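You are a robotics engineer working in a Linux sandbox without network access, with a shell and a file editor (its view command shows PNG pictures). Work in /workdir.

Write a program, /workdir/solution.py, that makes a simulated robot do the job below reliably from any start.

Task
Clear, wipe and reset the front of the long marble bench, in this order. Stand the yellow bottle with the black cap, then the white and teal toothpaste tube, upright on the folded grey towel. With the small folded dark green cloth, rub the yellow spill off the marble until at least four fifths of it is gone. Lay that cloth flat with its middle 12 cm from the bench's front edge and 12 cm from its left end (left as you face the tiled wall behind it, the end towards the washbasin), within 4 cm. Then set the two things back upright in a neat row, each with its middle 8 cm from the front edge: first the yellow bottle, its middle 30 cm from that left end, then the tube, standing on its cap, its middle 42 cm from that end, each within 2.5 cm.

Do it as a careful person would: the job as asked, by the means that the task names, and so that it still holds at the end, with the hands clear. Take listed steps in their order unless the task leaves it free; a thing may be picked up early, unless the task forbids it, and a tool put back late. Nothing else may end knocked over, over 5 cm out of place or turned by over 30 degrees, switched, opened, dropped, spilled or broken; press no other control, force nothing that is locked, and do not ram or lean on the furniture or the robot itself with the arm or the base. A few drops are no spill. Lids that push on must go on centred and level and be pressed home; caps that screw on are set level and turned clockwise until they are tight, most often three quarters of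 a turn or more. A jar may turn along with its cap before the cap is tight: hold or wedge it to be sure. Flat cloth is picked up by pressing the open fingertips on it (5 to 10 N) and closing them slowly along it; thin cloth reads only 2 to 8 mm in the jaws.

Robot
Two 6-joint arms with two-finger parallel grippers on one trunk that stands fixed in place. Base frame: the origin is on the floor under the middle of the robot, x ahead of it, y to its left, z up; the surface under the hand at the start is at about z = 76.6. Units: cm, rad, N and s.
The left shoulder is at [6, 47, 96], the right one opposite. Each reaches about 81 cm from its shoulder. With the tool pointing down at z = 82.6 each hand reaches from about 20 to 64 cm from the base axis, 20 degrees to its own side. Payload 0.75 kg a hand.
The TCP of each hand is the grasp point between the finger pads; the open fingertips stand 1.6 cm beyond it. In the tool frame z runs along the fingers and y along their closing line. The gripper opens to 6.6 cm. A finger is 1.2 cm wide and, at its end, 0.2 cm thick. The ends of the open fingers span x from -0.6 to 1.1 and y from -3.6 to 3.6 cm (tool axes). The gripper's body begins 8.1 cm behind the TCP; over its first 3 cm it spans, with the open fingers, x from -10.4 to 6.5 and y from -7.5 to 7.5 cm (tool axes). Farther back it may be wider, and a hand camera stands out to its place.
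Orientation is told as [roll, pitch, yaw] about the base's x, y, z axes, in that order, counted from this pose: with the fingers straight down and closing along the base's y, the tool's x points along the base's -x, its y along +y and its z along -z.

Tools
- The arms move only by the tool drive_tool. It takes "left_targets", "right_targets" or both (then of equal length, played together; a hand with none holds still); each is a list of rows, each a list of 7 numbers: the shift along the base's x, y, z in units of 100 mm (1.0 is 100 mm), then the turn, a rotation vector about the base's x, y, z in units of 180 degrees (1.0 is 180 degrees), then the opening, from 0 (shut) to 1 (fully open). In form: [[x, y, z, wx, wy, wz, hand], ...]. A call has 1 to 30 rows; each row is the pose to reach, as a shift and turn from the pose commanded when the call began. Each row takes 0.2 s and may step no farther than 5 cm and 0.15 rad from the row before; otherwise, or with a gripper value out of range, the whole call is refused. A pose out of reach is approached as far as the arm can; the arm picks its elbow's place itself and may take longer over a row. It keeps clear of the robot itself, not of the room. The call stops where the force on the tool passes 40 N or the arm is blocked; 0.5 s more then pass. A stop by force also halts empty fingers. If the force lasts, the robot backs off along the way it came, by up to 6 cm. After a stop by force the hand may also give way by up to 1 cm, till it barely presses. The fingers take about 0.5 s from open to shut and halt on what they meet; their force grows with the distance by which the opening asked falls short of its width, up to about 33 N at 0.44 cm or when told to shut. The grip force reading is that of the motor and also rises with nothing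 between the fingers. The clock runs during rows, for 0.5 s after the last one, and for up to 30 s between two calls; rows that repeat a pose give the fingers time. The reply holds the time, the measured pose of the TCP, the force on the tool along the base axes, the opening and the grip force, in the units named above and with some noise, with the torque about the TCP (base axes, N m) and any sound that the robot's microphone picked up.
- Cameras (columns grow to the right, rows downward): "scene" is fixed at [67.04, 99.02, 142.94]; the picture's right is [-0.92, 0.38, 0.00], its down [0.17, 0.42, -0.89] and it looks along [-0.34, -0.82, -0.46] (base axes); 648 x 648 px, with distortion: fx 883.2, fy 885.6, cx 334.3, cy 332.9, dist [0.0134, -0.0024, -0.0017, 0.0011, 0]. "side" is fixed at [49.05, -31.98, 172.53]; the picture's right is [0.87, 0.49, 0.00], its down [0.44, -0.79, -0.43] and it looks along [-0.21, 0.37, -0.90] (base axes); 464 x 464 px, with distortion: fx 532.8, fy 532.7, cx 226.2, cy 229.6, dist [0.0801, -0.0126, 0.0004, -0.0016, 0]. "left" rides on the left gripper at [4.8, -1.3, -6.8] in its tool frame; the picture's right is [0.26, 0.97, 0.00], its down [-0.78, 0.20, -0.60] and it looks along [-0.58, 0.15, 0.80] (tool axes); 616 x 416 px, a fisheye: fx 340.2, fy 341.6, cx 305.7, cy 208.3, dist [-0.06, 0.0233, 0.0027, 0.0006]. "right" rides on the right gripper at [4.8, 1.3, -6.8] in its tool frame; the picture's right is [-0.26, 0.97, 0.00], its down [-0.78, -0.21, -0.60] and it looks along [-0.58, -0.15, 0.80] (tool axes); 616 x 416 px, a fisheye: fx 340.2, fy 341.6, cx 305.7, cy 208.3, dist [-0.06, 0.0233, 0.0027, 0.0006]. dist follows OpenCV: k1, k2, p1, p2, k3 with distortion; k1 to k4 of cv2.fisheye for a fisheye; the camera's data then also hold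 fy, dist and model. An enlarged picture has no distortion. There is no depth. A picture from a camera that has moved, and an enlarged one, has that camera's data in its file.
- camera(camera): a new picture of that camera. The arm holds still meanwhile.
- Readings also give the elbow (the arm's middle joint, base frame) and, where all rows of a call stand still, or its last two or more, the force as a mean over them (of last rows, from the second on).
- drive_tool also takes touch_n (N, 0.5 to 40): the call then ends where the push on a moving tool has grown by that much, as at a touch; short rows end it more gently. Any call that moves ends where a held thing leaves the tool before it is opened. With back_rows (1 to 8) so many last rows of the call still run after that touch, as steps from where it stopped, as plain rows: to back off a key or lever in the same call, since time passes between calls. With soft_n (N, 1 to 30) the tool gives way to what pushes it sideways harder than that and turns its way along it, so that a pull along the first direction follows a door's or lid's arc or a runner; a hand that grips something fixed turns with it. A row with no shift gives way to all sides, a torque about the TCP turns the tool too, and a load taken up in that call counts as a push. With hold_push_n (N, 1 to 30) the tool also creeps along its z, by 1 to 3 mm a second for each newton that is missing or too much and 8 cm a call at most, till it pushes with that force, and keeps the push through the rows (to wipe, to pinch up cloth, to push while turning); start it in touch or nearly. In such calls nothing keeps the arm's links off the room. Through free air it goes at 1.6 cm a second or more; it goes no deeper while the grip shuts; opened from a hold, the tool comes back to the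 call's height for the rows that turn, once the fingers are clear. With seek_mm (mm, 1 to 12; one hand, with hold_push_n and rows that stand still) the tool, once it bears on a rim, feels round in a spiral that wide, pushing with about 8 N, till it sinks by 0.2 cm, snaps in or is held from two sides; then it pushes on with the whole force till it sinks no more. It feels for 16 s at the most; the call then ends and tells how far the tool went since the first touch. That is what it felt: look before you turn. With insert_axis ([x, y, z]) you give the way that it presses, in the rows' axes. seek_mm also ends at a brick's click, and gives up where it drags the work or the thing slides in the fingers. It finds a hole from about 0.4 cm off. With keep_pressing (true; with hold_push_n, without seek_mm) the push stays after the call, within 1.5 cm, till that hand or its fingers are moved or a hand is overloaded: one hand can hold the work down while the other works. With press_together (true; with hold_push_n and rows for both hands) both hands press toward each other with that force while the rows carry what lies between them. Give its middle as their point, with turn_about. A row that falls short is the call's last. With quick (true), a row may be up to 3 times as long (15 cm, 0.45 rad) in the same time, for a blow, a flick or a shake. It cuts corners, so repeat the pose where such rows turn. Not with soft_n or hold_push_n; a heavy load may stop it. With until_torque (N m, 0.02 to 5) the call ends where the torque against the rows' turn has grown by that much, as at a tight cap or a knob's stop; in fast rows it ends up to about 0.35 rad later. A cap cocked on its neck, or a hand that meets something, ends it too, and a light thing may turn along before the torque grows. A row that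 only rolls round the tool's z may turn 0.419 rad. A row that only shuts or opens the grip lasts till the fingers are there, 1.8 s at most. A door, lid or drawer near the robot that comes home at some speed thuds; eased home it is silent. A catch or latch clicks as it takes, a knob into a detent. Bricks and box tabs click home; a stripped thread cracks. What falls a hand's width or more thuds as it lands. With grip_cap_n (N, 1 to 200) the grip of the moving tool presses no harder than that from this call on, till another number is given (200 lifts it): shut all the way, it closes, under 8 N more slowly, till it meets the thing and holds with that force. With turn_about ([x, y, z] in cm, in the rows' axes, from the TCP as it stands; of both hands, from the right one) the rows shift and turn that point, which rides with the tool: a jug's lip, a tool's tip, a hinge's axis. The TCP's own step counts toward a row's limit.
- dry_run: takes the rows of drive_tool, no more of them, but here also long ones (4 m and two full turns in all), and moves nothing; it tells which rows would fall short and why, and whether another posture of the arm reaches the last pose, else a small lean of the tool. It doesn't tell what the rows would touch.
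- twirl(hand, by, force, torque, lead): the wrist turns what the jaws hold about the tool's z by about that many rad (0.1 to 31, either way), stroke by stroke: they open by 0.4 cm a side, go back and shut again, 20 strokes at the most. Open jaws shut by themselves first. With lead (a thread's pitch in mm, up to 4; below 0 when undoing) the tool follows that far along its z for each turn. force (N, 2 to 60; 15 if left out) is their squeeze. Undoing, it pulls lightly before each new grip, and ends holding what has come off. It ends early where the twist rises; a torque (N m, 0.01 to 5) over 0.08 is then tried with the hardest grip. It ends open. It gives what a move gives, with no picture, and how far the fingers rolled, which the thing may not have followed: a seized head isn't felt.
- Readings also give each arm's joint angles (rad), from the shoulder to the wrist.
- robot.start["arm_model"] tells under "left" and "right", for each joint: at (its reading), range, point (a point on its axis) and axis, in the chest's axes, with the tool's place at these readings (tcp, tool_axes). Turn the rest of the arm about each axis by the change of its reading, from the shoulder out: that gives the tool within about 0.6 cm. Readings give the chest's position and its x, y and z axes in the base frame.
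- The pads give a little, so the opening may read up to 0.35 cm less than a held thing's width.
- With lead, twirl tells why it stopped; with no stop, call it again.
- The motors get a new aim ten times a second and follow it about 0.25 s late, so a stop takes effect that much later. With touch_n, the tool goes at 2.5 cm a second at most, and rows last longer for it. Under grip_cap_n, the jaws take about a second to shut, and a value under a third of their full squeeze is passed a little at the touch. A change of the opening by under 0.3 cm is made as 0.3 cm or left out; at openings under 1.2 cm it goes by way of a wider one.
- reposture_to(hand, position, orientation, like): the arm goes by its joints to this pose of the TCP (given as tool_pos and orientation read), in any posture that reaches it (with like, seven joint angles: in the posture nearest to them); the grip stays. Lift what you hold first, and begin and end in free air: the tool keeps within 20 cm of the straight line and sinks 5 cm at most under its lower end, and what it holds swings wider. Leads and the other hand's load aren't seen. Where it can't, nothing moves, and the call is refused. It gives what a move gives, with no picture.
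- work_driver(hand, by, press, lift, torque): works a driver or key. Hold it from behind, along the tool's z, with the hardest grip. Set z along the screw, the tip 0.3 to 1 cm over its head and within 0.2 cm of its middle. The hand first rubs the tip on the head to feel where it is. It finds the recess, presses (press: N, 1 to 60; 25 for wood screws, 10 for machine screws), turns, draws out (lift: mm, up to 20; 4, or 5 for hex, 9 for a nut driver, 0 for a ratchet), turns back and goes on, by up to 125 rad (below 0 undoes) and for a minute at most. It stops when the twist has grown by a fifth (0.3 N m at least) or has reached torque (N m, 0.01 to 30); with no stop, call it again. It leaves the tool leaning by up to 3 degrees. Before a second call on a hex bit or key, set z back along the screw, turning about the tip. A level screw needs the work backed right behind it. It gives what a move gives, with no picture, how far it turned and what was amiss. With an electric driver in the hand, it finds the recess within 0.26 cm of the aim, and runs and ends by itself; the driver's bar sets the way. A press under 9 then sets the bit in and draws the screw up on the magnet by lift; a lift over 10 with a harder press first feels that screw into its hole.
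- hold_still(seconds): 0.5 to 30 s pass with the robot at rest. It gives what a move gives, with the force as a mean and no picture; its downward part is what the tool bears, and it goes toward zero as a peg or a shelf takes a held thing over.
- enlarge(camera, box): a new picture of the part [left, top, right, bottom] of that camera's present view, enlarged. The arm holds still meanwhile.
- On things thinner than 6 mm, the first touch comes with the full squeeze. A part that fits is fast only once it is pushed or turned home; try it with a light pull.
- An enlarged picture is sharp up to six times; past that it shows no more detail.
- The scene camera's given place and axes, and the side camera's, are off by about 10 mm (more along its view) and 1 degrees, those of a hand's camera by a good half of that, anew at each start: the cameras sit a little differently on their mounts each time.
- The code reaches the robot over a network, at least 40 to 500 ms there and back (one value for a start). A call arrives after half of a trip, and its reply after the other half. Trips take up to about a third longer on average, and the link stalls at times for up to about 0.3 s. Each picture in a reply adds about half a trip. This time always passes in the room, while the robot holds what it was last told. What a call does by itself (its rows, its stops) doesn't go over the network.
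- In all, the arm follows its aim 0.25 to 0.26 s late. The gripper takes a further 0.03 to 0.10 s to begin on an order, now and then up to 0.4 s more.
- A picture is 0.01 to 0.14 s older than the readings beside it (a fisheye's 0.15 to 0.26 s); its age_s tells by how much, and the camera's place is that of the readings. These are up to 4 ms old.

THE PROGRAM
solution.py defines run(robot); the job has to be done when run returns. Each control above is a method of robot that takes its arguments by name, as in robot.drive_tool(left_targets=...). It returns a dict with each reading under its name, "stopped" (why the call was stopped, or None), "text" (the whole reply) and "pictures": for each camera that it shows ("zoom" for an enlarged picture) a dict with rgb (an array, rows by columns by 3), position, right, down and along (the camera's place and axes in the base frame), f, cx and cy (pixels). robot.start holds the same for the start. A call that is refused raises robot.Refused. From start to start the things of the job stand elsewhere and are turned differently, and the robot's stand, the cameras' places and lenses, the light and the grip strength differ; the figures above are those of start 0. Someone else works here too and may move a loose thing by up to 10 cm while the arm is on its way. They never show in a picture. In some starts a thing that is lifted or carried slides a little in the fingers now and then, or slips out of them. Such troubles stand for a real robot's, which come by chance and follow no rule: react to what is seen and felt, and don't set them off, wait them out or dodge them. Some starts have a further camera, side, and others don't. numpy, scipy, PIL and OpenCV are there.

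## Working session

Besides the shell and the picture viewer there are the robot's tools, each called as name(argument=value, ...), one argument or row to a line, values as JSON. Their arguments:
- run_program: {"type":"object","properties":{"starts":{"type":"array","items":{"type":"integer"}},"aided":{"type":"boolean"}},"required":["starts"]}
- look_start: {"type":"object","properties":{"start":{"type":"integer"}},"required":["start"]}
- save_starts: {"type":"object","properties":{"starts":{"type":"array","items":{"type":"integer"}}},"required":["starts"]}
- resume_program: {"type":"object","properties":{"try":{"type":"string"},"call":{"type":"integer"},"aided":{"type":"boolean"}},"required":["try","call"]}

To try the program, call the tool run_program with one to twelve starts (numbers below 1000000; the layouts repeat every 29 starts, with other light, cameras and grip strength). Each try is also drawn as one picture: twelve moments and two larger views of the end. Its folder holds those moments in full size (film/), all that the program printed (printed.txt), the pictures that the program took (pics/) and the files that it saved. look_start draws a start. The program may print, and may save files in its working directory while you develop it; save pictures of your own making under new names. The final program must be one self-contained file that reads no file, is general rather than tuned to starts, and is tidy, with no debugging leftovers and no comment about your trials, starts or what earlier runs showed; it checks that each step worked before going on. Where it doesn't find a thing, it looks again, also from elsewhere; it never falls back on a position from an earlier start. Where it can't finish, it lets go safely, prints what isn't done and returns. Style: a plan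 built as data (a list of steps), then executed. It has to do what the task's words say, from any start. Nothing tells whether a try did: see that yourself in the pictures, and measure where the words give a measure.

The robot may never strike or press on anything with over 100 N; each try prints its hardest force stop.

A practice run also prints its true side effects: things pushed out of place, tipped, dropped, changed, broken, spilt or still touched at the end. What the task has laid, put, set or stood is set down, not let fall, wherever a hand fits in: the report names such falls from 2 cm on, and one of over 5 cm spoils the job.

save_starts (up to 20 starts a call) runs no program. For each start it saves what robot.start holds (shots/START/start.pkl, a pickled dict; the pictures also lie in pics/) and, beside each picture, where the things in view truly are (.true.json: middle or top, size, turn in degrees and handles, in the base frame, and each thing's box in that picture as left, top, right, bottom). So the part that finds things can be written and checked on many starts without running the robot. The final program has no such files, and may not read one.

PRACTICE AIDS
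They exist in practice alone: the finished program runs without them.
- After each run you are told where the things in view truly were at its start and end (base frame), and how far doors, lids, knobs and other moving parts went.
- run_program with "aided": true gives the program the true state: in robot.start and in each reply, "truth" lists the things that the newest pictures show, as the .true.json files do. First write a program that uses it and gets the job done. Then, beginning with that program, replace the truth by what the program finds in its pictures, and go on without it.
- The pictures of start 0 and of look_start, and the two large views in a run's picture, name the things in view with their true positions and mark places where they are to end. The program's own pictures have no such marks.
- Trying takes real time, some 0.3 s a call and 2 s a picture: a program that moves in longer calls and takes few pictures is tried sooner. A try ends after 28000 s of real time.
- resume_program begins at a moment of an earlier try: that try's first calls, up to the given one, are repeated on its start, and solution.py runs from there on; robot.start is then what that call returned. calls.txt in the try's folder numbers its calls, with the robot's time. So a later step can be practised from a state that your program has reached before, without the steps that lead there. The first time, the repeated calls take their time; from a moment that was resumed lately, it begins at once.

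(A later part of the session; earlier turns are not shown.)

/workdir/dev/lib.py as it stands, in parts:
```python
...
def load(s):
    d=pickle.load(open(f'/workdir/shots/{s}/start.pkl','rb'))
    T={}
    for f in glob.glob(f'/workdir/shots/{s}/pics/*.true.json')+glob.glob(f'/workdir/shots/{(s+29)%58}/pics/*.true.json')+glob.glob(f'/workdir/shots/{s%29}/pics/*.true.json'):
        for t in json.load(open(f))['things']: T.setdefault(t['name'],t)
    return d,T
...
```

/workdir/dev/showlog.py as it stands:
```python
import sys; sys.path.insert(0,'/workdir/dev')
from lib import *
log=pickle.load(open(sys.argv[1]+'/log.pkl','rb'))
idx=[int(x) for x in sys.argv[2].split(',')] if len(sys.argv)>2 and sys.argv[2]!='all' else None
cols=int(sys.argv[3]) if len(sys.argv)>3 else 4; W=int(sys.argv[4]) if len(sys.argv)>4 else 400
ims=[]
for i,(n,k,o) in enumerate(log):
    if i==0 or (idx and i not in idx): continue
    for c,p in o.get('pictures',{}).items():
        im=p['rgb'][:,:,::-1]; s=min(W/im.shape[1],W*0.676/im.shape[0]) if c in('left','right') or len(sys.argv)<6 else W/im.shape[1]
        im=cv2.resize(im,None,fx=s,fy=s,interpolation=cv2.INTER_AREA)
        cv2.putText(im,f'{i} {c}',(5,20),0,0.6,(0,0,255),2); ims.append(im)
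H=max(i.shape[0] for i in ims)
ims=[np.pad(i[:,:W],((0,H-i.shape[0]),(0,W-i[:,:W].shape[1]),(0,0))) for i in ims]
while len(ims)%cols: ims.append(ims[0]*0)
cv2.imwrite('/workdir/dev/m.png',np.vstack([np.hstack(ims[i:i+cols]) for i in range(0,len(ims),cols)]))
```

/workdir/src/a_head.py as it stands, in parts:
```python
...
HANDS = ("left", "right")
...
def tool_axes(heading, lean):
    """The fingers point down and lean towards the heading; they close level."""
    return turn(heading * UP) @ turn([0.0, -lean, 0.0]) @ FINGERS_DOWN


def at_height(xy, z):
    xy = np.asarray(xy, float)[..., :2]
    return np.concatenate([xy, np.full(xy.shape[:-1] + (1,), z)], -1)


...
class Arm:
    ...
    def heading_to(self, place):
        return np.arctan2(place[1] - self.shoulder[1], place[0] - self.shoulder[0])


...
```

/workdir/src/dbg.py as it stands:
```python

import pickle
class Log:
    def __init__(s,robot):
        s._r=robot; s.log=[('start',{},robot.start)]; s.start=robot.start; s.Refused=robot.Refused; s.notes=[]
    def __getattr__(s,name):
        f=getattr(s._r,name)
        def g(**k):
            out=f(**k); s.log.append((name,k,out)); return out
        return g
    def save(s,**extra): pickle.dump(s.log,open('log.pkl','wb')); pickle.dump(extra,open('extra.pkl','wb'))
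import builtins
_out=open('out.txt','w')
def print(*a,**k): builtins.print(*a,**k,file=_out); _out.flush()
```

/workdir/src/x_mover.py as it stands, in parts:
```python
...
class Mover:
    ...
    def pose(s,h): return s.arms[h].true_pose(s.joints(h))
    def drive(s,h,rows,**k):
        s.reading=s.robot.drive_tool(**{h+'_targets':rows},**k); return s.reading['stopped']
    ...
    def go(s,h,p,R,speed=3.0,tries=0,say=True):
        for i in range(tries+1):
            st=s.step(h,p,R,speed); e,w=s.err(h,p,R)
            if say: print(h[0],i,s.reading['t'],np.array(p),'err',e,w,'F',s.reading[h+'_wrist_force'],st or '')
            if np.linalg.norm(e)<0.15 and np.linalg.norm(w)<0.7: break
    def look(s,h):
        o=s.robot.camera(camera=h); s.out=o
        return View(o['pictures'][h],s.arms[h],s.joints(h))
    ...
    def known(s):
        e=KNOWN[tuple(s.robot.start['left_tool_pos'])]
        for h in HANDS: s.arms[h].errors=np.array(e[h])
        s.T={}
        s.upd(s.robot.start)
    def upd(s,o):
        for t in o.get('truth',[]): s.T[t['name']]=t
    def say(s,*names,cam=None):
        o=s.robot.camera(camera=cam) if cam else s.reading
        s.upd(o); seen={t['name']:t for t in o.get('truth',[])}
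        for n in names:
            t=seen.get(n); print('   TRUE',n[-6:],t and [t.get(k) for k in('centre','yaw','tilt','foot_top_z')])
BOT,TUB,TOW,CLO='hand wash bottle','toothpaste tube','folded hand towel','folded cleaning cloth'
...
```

View /workdir/start0/pics/000_scene.png

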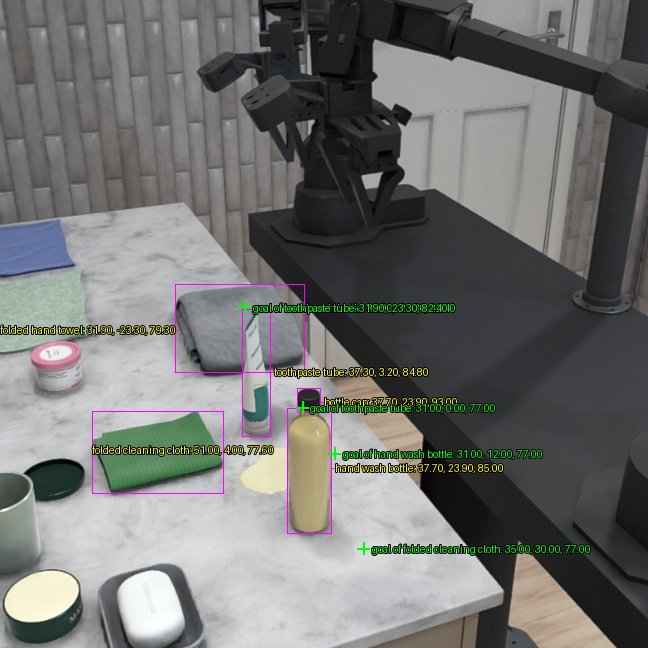

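View /workdir/dev/m.png

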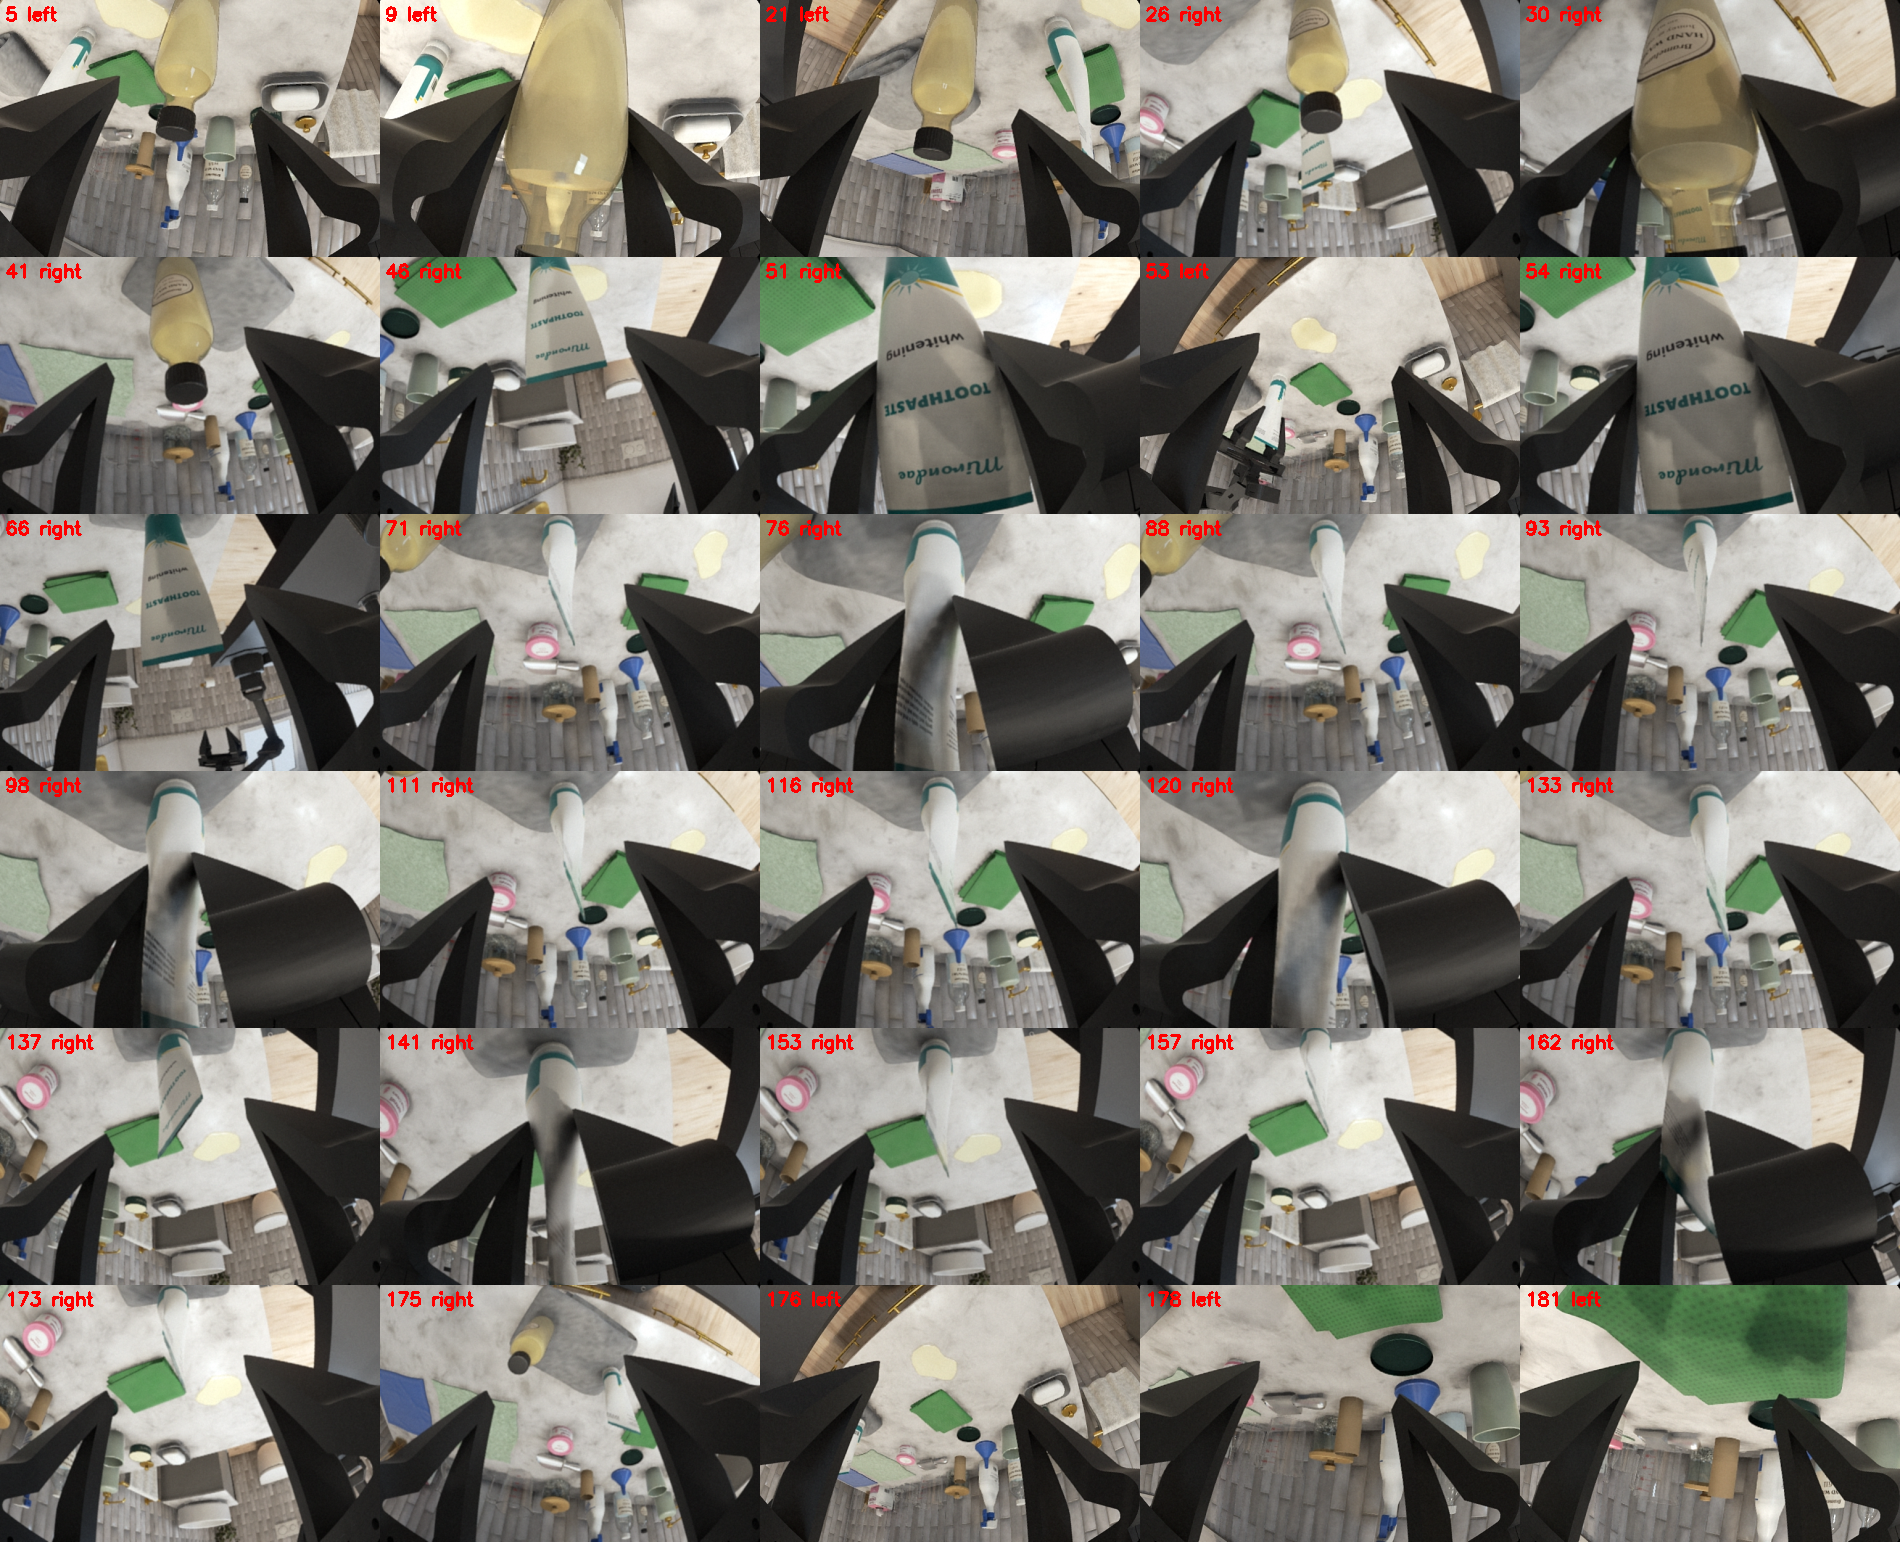

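```bash
cd /workdir && python - <<'E'
import pickle,numpy as np
log=pickle.load(open('runs/007_start1/log.pkl','rb')); st=log[0][2]
def conv(o):
    if isinstance(o,dict): return {k:conv(v) for k,v in o.items() if k not in('rgb','truth','text')}
    if isinstance(o,np.ndarray): return o.tolist()
    if isinstance(o,(list,tuple)): return [conv(x) for x in o]
    if isinstance(o,np.generic): return o.item()
    return o
open('src/x_st1.py','w').write('START1='+repr(conv(st))+'\n')
print(st.keys())
for t in log[181][2]['truth']: print(t)
print(log[180][2]['text'])
E
cat > src/e4.py <<'E'

def resumed(robot):
    r0=robot.start; robot=Log(robot); robot.start=START1
    for h in HANDS: START1['pictures'][h]['position']=np.array(START1['pictures'][h]['position'])
    M=Mover(robot); M.known(); M.reading=r0; M.upd(r0); return robot,M
def rep(M,h,tag):
    p,R=M.pose(h); r=M.reading; print(tag,r['t'],p,'lean',np.degrees(np.arccos(-R[2,2])).round(1),'F',r[h+'_wrist_force'],'w',r[h+'_width'],r[h+'_grasp_force'],r['stopped'])
def run(robot):
    robot,M=resumed(robot); h='left'; L=M.arms[h]
    try:
        M.say(CLO,cam='left'); c=np.array(M.T[CLO]['centre']); R=M.pose(h)[1]
        M.go(h,at_height(c,80.8),R,tries=1)
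        for i in range(7):
            M.drive(h,[[0,0,-0.025*k,0,0,0,1] for k in (1,2,2)]); rep(M,h,'down')
            if M.pose(h)[0][2]<78.6: break
        M.look(h); robot.camera(camera='scene'); M.say(CLO,cam='left')
        M.drive(h,[[0]*6+[1]]*5,hold_push_n=7); rep(M,h,'push'); print(M.reading['text'])
        M.drive(h,[[0]*6+[g] for g in np.linspace(1,0,15)]+[[0]*7]*3,hold_push_n=7); rep(M,h,'close'); M.opening[h]=0; print(M.reading['text'])
        M.say(CLO,cam='left'); robot.camera(camera='scene')
        p,R=M.pose(h); M.go(h,p+[0,0,5],R,speed=1); rep(M,h,'lift'); M.say(CLO,cam='left'); robot.camera(camera='scene')
        M.go(h,p+[0,0,10],R,speed=1); rep(M,h,'lift'); M.say(CLO,cam='left'); robot.camera(camera='scene'); robot.camera(camera='right')
    finally: robot.save(errors={h:M.arms[h].errors for h in HANDS})
E
cat src/a_head.py src/dbg.py src/x_known.py src/x_st1.py src/x_mover.py src/e4.py > solution.py
```

```text
dict_keys(['stopped', 'text', 't', 'left_tool_pos', 'left_orientation', 'left_wrist_force', 'left_wrist_torque', 'left_width', 'left_grasp_force', 'left_joint angles', 'left_elbow', 'right_tool_pos', 'right_orientation', 'right_wrist_force', 'right_wrist_torque', 'right_width', 'right_grasp_force', 'right_joint angles', 'right_elbow', 'chest position', 'chest axes', 'truth', 'pictures', 'arm_model'])
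{'name': 'hand wash bottle', 'centre': [35.5, -29.1, 90.5], 'size': [4.8, 4.8, 16.8], 'yaw': -52.0, 'tilt': 0, 'foot_top_z': [82.1, 98.9]}
{'name': 'folded hand towel', 'centre': [37.9, -22.4, 79.3], 'size': [23.8, 17.6, 5.5], 'yaw': -108.0, 'tilt': 0, 'foot_top_z': [75.6, 82.9]}
{'name': 'toothpaste tube', 'centre': [41.4, -13.8, 90.4], 'size': [5.6, 3.6, 16.5], 'yaw': 82.0, 'tilt': 0, 'foot_top_z': [82.1, 98.6]}
{'name': 'folded cleaning cloth', 'centre': [56.0, 4.0, 77.6], 'size': [14.6, 12.6, 2.0], 'yaw': 0.0, 'tilt': 0, 'foot_top_z': [76.4, 78.8]}
{'name': 'front of the bench', 'top': [41.0, -25.0, 76.6], 'size': [23.0, 130.0], 'yaw': 0.0}
{'name': 'lid of the wax tin', 'centre': [69.0, 5.0, 77.0], 'size': [7.6, 7.6, 0.9], 'yaw': 0.0, 'tilt': 0, 'foot_top_z': [76.6, 77.5]}
{'name': 'bottle cap', 'centre': [35.5, -29.1, 98.5], 'size': [2.5, 2.4, 1.4], 'yaw': -52.0, 'tilt': 0, 'foot_top_z': [97.8, 99.2]}
{'name': 'rinsing beaker', 'centre': [75.0, 17.0, 81.0], 'size': [7.2, 7.0, 8.8], 'yaw': 0.0, 'tilt': 0, 'foot_top_z': [76.6, 85.4]}
{'name': 'funnel', 'centre': [79.5, 6.0, 80.8], 'size': [9.0, 7.5, 8.5], 'yaw': 20.0, 'tilt': 0, 'foot_top_z': [76.6, 85.1]}
{'name': 'top left drawer', 'centre': [50.1, 18.4, 62.8], 'handles': [[26.9, 18.3, 68.2]], 'moves': 'slides', 'axis': [-1.0, 0.0, 0.0], 'now': 0.0, 'shut_open': [0.0, 42.0]}
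{'name': 'lid', 'centre': [65.0, -19.0, 81.4], 'size': [7.2, 7.2, 1.0], 'yaw': -90.0, 'tilt': 0, 'foot_top_z': [80.9, 81.9]}
{'name': 'face cream jar', 'centre': [65.0, -19.0, 79.1], 'size': [6.4, 6.4, 4.9], 'yaw': -90.0, 'tilt': 0, 'foot_top_z': [76.6, 81.5]}
{'name': 'empty roll core', 'centre': [81.0, -6.5, 81.5], 'size': [4.4, 4.4, 9.8], 'yaw': 0.0, 'tilt': 0, 'foot_top_z': [76.6, 86.4]}
{'name': 'open tin of marble wax', 'centre': [72.5, 27.5, 78.1], 'size': [7.4, 7.4, 3.0], 'yaw': -90.0, 'tilt': 0, 'foot_top_z': [76.6, 79.5]}
{'name': 'bar of soap', 'centre': [63.0, 33.0, 79.0], 'size': [8.7, 5.7, 3.0], 'yaw': -90.0, 'tilt': 0, 'foot_top_z': [77.5, 80.5]}
{'name': 'soap dish', 'centre': [63.0, 33.0, 77.8], 'size': [12.5, 9.0, 2.4], 'yaw': -90.0, 'tilt': 0, 'foot_top_z': [76.6, 79.0]}
t: 262.9
left_tool_pos: [55.64, 3.99, 81.52]
left_orientation: [0.038, -0.597, -0.77]
left_wrist_force: [-5.3, 5.0, 2.2]
left_wrist_torque: [-0.31, -0.22, 0.0]
left_width: 6.6
left_grasp_force: 0.1
left_joint angles: [0.716, 0.888, 0.0, 1.103, -0.016, 0.552, -0.031]
left_elbow: [26.39, 29.2, 110.29]
right_tool_pos: [29.65, -25.17, 113.25]
right_orientation: [-0.031, 0.035, 0.536]
right_wrist_force: [5.5, 4.7, 2.1]
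right_wrist_torque: [0.17, -0.11, 0.07]
right_width: 6.58
right_grasp_force: 0.0
right_joint angles: [0.759, -0.072, 0.0, 1.412, -0.024, 1.843, 0.216]
right_elbow: [8.68, -44.4, 126.4]
left joints allow a turn about the tool's z of: [2.967, -2.967]
chest position: [0.01, -0.02, 96.0]
chest axes: [[1.0, 0.0, 0.0], [0.0, 1.0, 0.0], [0.0, 0.0, 1.0]]
```

resume_program(
  try="007_start1",
  call=180,
  aided=true,
)

```text
start 1: the program ran to its end; ended at 290 s after 24 calls; force stops 0; side effects: folded cloth was laid on the spill, not wiped over it; picture: runs/008_start1/film.png
truly, at the start (base frame, cm): hand wash bottle middle [43.0, 22.0, 85.0], turned 0.0 degrees; folded hand towel middle [37.9, -22.5, 79.3], turned -108.0 degrees; toothpaste tube middle [43.0, 4.0, 84.8], turned 0.0 degrees; folded cleaning cloth middle [56.0, 4.0, 77.6], turned 0.0 degrees; front of the bench top [41.0, -25.0, 76.6], turned 0.0 degrees; bottle cap middle [43.0, 22.0, 93.0], turned 0.0 degrees; bar of soap middle [63.0, 33.0, 79.0], turned -90.0 degrees; soap dish middle [63.0, 33.0, 77.8], turned -90.0 degrees; top left drawer middle [50.1, 18.4, 62.8], slid to 0.0 (shut 0.0, open 42.0)
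truly, at the end (base frame, cm): hand wash bottle middle [35.5, -29.1, 90.5], turned -52.0 degrees; folded hand towel middle [37.9, -22.4, 79.3], turned -108.0 degrees; toothpaste tube middle [41.4, -13.8, 90.4], turned 82.0 degrees; folded cleaning cloth middle [55.1, 4.2, 77.6], turned 1.0 degrees; front of the bench top [41.0, -25.0, 76.6], turned 0.0 degrees; bottle cap middle [35.5, -29.1, 98.5], turned -52.0 degrees; lid of the wax tin middle [69.0, 5.0, 77.0], turned 0.0 degrees; rinsing beaker middle [75.0, 17.0, 81.0], turned 0.0 degrees; funnel middle [79.5, 6.0, 80.8], turned 20.0 degrees; lid middle [65.0, -19.0, 81.4], turned -90.0 degrees; face cream jar middle [65.0, -19.0, 79.1], turned -90.0 degrees; empty roll core middle [81.0, -6.5, 81.5], turned 0.0 degrees; open tin of marble wax middle [72.5, 27.5, 78.1], turned -90.0 degrees; top left drawer middle [50.1, 18.4, 62.8], slid to 0.0 (shut 0.0, open 42.0); salts scoop middle [76.5, -17.0, 78.1], turned 85.0 degrees; bar of soap middle [63.0, 33.0, 79.0], turned -90.0 degrees
truly, parts that move: top left drawer slides from 0 (shut) to 420 (open) mm: 0 at the start, 0 to 0 on the way, 0 at the end; top centre drawer slides from 0 (shut) to 420 (open) mm: 0 at the start, 0 to 0 on the way, 0 at the end
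```

```bash
cd /workdir && grep -v "^right\|chest\|elbow\|joint" runs/008_start1/out.txt; python dev/showlog.py runs/008_start1 all 4 480 sq
```

```text
   TRUE  cloth [[56.0, 4.0, 77.6], 0.0, 0, [76.4, 78.8]]
l 0 264.3 [56.   4.  80.8] err [-0.15  0.08 -0.24] [ 0.35  0.46 -0.01] F [-7.6, 6.3, 5.7] 
l 1 265.4 [56.   4.  80.8] err [ 0.   -0.04 -0.1 ] [-0.06 -0.1  -0.04] F [-0.3, 0.0, 4.2] 
down 266.6 [56.11  3.86 80.65] lean 35.7 F [3.1, -2.5, 5.8] w 6.6 0.0 None
down 267.9 [56.16  3.84 80.55] lean 36.0 F [0.7, -1.0, 9.7] w 6.6 0.0 None
down 269.2 [56.25  3.74 80.53] lean 36.5 F [-7.2, 7.4, 11.6] w 6.6 0.1 None
down 270.5 [56.4   3.63 80.54] lean 37.0 F [-12.5, 10.9, 14.2] w 6.6 0.0 None
down 271.8 [56.52  3.53 80.47] lean 37.5 F [-7.8, 7.2, 15.6] w 6.6 0.0 None
down 273.1 [56.76  3.32 80.6 ] lean 38.2 F [-13.0, 11.8, 18.3] w 6.6 0.0 None
down 274.4 [56.87  3.22 80.55] lean 38.8 F [-7.1, 6.9, 21.0] w 6.6 0.0 None
   TRUE  cloth [[56.9, 3.2, 77.6], -1.0, 0, [76.4, 78.8]]
push 277.0 [56.69  3.38 80.47] lean 38.9 F [16.5, -13.8, 12.9] w 6.6 0.1 None
t: 277.0
left_tool_pos: [56.37, 3.3, 80.31]
left_orientation: [0.041, -0.667, -0.773]
left_wrist_force: [16.5, -13.8, 12.9]
left_mean force: [10.56, -9.33, 15.48]
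left_wrist_torque: [0.23, 0.23, -0.01]
left_width: 6.6
left_grasp_force: 0.1
close 283.3 [56.63  3.92 80.61] lean 38.7 F [0.0, 2.8, 11.5] w 0.0 5.8 None
t: 283.3
left_tool_pos: [56.21, 3.82, 80.3]
left_orientation: [0.04, -0.662, -0.773]
left_wrist_force: [0.0, 2.8, 11.5]
left_mean force: [8.15, -6.6, 12.6]
left_wrist_torque: [-0.43, -0.4, -0.02]
left_width: 0.0
left_grasp_force: 5.8
   TRUE  cloth [[56.4, 3.2, 77.6], 1.0, 0, [76.4, 78.8]]
l 0 285.7 [56.63  3.92 85.61] err [-1.28  0.91 -5.01] [ 3.47  4.2  -0.05] F [8.3, -7.3, -7.3] 
lift 285.7 [55.34  4.82 80.6 ] lean 33.3 F [8.3, -7.3, -7.3] w 0.0 0.7 None
   TRUE  cloth [[55.1, 4.2, 77.6], 1.0, 0, [76.4, 78.8]]
l 0 289.4 [56.63  3.92 90.61] err [-0.02 -0.36 -0.68] [ 0.36  0.68 -0.12] F [0.5, 1.2, -8.5] 
lift 289.4 [56.61  3.55 89.93] lean 38.0 F [0.5, 1.2, -8.5] w 0.0 1.1 None
   TRUE  cloth [[55.1, 4.2, 77.6], 1.0, 0, [76.4, 78.8]]
```

View /workdir/dev/m.png

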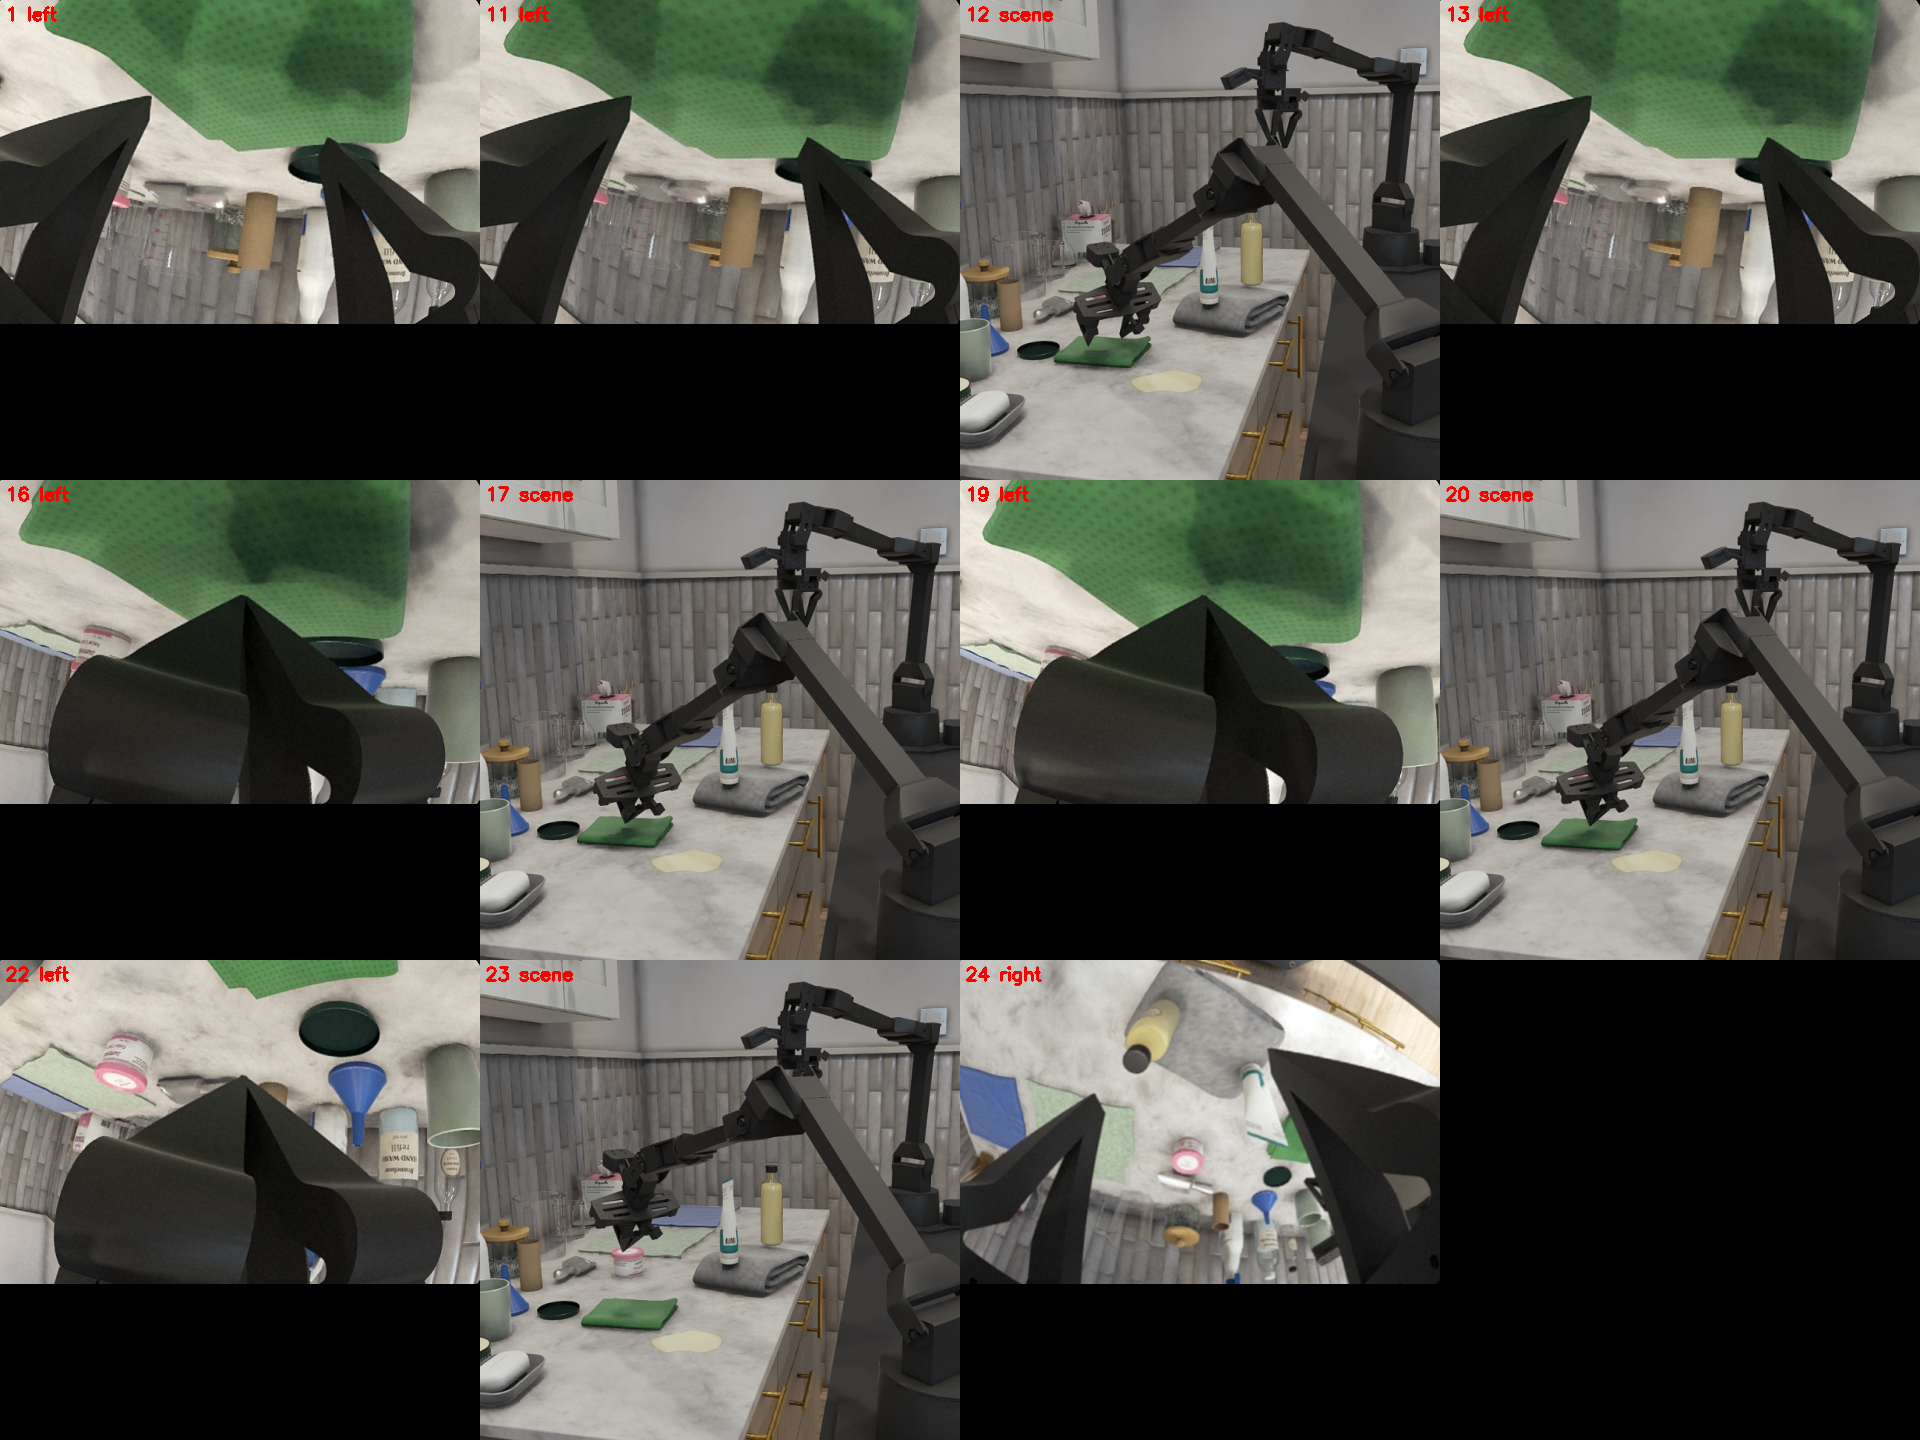

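```bash
cd /workdir && cat > src/e4.py <<'E'

def resumed(robot):
    r0=robot.start; robot=Log(robot); robot.start=START1
    for h in HANDS: START1['pictures'][h]['position']=np.array(START1['pictures'][h]['position'])
    M=Mover(robot); M.known(); M.reading=r0; M.upd(r0); return robot,M
def rep(M,h,tag):
    p,R=M.pose(h); r=M.reading; print(tag,r['t'],p,'tip',p+R@[0.78,0,1.6],'lean',np.degrees(np.arccos(-R[2,2])).round(1),'F',r[h+'_wrist_force'],'w',r[h+'_width'],r[h+'_grasp_force'],r['stopped'])
def slide(M,h,pts,speed=1.0,**k):
    rows=[]; a=np.zeros(2)
    for b in pts:
        b=np.array(b,float); n=int(np.ceil(np.linalg.norm(b-a)/speed))
        rows+=[[*((a+(b-a)*i/n)/10),0,0,0,0,M.opening[h]] for i in range(1,n+1)]; a=b
    M.drive(h,rows,**k)
def run(robot):
    robot,M=resumed(robot); h='left'; L=M.arms[h]
    try:
        M.go('right',(30,-5,108),tool_axes(1.0,0.3)); M.look('right')
        M.say(CLO,cam='left'); c=np.array(M.T[CLO]['centre']); R=M.pose(h)[1]
        M.go(h,at_height(c,80.8),R,tries=1)
        M.drive(h,[[0,0,-0.05*k,0,0,0,1] for k in (1,2,3,4,4)]); rep(M,h,'down')
        slide(M,h,[(-8,4)]); rep(M,h,'slide'); M.say(CLO,cam='right')
        slide(M,h,[(-8,4)]); rep(M,h,'slide'); M.say(CLO,cam='right')
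        slide(M,h,[(0,18)]); rep(M,h,'slide'); M.say(CLO,cam='right'); robot.camera(camera='scene')
        slide(M,h,[(0,-24),],1.5); rep(M,h,'slide'); M.say(CLO,cam='right')
        slide(M,h,[(0,24),],1.5); rep(M,h,'slide'); M.say(CLO,cam='right'); robot.camera(camera='scene')
        slide(M,h,[(0,-22),(0,0)],1.5); rep(M,h,'slide'); M.say(CLO,cam='right')
        slide(M,h,[(0,-22),(0,0)],1.5,hold_push_n=8); rep(M,h,'slide'); M.say(CLO,cam='right'); robot.camera(camera='scene')
        p,R=M.pose(h); M.go(h,p+[0,0,6],R,speed=1); rep(M,h,'lift'); M.say(CLO,cam='right')
        c=np.array(M.T[CLO]['centre']); R=tool_axes(L.heading_to(c),0)
        M.go(h,at_height(c,84),R,tries=1); M.go(h,at_height(c,80.8),R,tries=1)
        M.drive(h,[[0]*6+[1]]*8,hold_push_n=7); rep(M,h,'push')
        M.drive(h,[[0]*6+[g] for g in np.linspace(1,0,20)]+[[0]*7]*3,hold_push_n=7); rep(M,h,'close'); M.opening[h]=0
        M.say(CLO,cam='left'); robot.camera(camera='scene')
        p,R=M.pose(h); M.go(h,p+[0,0,8],R,speed=1); rep(M,h,'lift'); M.say(CLO,cam='right'); robot.camera(camera='scene')
    finally: robot.save(errors={h:M.arms[h].errors for h in HANDS})
E
cat src/a_head.py src/dbg.py src/x_known.py src/x_st1.py src/x_mover.py src/e4.py > solution.py
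```

```text
(no output)
```

resume_program(
  try="007_start1",
  call=180,
  aided=true,
)

```text
start 1: the program crashed; ended at 302 s after 23 calls; force stops 0; side effects: folded cloth is still touched; picture: runs/009_start1/film.png
truly, at the start (base frame, cm): hand wash bottle middle [43.0, 22.0, 85.0], turned 0.0 degrees; folded hand towel middle [37.9, -22.5, 79.3], turned -108.0 degrees; toothpaste tube middle [43.0, 4.0, 84.8], turned 0.0 degrees; folded cleaning cloth middle [56.0, 4.0, 77.6], turned 0.0 degrees; front of the bench top [41.0, -25.0, 76.6], turned 0.0 degrees; bottle cap middle [43.0, 22.0, 93.0], turned 0.0 degrees; bar of soap middle [63.0, 33.0, 79.0], turned -90.0 degrees; soap dish middle [63.0, 33.0, 77.8], turned -90.0 degrees; top left drawer middle [50.1, 18.4, 62.8], slid to 0.0 (shut 0.0, open 42.0)
truly, at the end (base frame, cm): hand wash bottle middle [35.6, -30.9, 90.5], turned -50.0 degrees; folded hand towel middle [37.8, -24.1, 79.3], turned -105.0 degrees; toothpaste tube middle [41.0, -15.3, 90.4], turned 84.0 degrees; folded cleaning cloth middle [44.4, 15.8, 77.6], turned 3.0 degrees; front of the bench top [41.0, -25.0, 76.6], turned 0.0 degrees; top left drawer middle [50.1, 18.4, 62.8], slid to 0.0 (shut 0.0, open 42.0); bottle cap middle [35.6, -30.9, 98.5], turned -50.0 degrees; bar of soap middle [63.0, 33.0, 79.0], turned -90.0 degrees; lid of the wax tin middle [69.0, 5.0, 77.0], turned 0.0 degrees; soap dish middle [63.0, 33.0, 77.8], turned -90.0 degrees; rinsing beaker middle [75.0, 17.0, 81.0], turned 0.0 degrees; open tin of marble wax middle [72.5, 27.5, 78.1], turned -90.0 degrees; funnel middle [79.5, 6.0, 80.8], turned 20.0 degrees; middle left drawer middle [50.0, 18.4, 42.6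], slid to 0.0 (shut 0.0, open 42.0); lid middle [65.0, -19.0, 81.4], turned -90.0 degrees; face cream jar middle [65.0, -19.0, 79.1], turned -90.0 degrees
truly, parts that move: top left drawer slides from 0 (shut) to 420 (open) mm: 0 at the start, 0 to 0 on the way, 0 at the end; middle left drawer slides from 0 (shut) to 420 (open) mm: 0 at the start, 0 to 0 on the way, 0 at the end; top centre drawer slides from 0 (shut) to 420 (open) mm: 0 at the start, 0 to 0 on the way, 0 at the end; middle centre drawer slides from 0 (shut) to 420 (open) mm: 0 at the start, 0 to 0 on the way, 0 at the end
Traceback (most recent call last):
  File "solution.py", line 366, in run
    p,R=M.pose(h); M.go(h,p+[0,0,6],R,speed=1); rep(M,h,'lift'); M.say(CLO,cam='right')
                   ~~~~^^^^^^^^^^^^^^^^^^^^^^^
  File "solution.py", line 304, in go
    st=s.step(h,p,R,speed); e,w=s.err(h,p,R)
  File "solution.py", line 294, in step
    if q is None: raise RuntimeError(f'unreachable {p}')
                  ^^^^^^^^^^^^^^^^^^^^^^^^^^^^^^^^^^^^^^
RuntimeError: unreachable [42.35 13.41 86.54]
```

```bash
cd /workdir && cat runs/009_start1/out.txt; python dev/showlog.py runs/009_start1 all 5 380
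```

```text
r 0 265.2 [ 30  -5 108] err [-0.14 -0.59  0.31] [ 0.19  0.21 -0.37] F [-4.9, -11.8, -4.3] 
   TRUE  cloth [[56.0, 4.0, 77.6], 0.0, 0, [76.4, 78.8]]
l 0 267.0 [56.   4.  80.8] err [-0.14  0.07 -0.17] [ 0.26  0.3  -0.  ] F [-1.1, 2.3, 4.5] 
l 1 268.1 [56.   4.  80.8] err [-0.   -0.05 -0.1 ] [-0.15 -0.17 -0.  ] F [-1.1, 1.8, 4.2] 
down 269.9 [56.29  3.6  80.47] tip [56.54  3.39 78.72] lean 36.6 F [-12.2, 9.5, 12.7] w 6.6 0.0 None
slide 272.4 [49.13  7.51 80.54] tip [49.4   7.27 78.8 ] lean 37.6 F [13.5, -9.6, 9.5] w 6.6 0.0 None
   TRUE  cloth [[49.6, 7.4, 77.6], 1.0, 0, [76.4, 78.8]]
slide 275.1 [41.02 11.12 80.63] tip [41.28 10.89 78.88] lean 37.2 F [5.0, -7.1, 5.6] w 6.6 0.0 None
   TRUE  cloth [[42.0, 10.9, 77.6], 5.0, 0, [76.4, 78.8]]
slide 277.5 [40.29 16.64 80.45] tip [40.5  16.45 78.7 ] lean 35.1 F [1.5, -4.9, 2.9] w 6.6 0.0 None
   TRUE  cloth [[41.4, 15.9, 77.6], 6.0, 0, [76.4, 78.8]]
slide 282.1 [40.79 -6.08 80.59] tip [41.04 -6.3  78.84] lean 36.7 F [-7.2, 18.4, 15.3] w 6.6 0.2 None
   TRUE  cloth [[42.6, -4.9, 77.6], 3.0, 0, [76.4, 78.8]]
slide 286.4 [40.25 16.55 80.41] tip [40.46 16.36 78.65] lean 35.0 F [1.1, -7.3, 2.1] w 6.58 0.1 None
   TRUE  cloth [[42.1, 16.6, 77.6], 1.0, 0, [76.4, 78.8]]
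slide 293.9 [40.18 16.41 80.51] tip [40.39 16.22 78.75] lean 35.2 F [1.4, -7.9, 2.9] w 6.58 0.0 None
   TRUE  cloth [[42.1, 16.5, 77.6], 1.0, 0, [76.4, 78.8]]
slide 301.0 [42.35 13.41 80.54] tip [42.7  13.1  78.82] lean 41.1 F [4.8, -10.0, 31.2] w 6.6 0.1 None
   TRUE  cloth [[44.4, 15.7, 77.6], 4.0, 0, [76.4, 78.8]]
```

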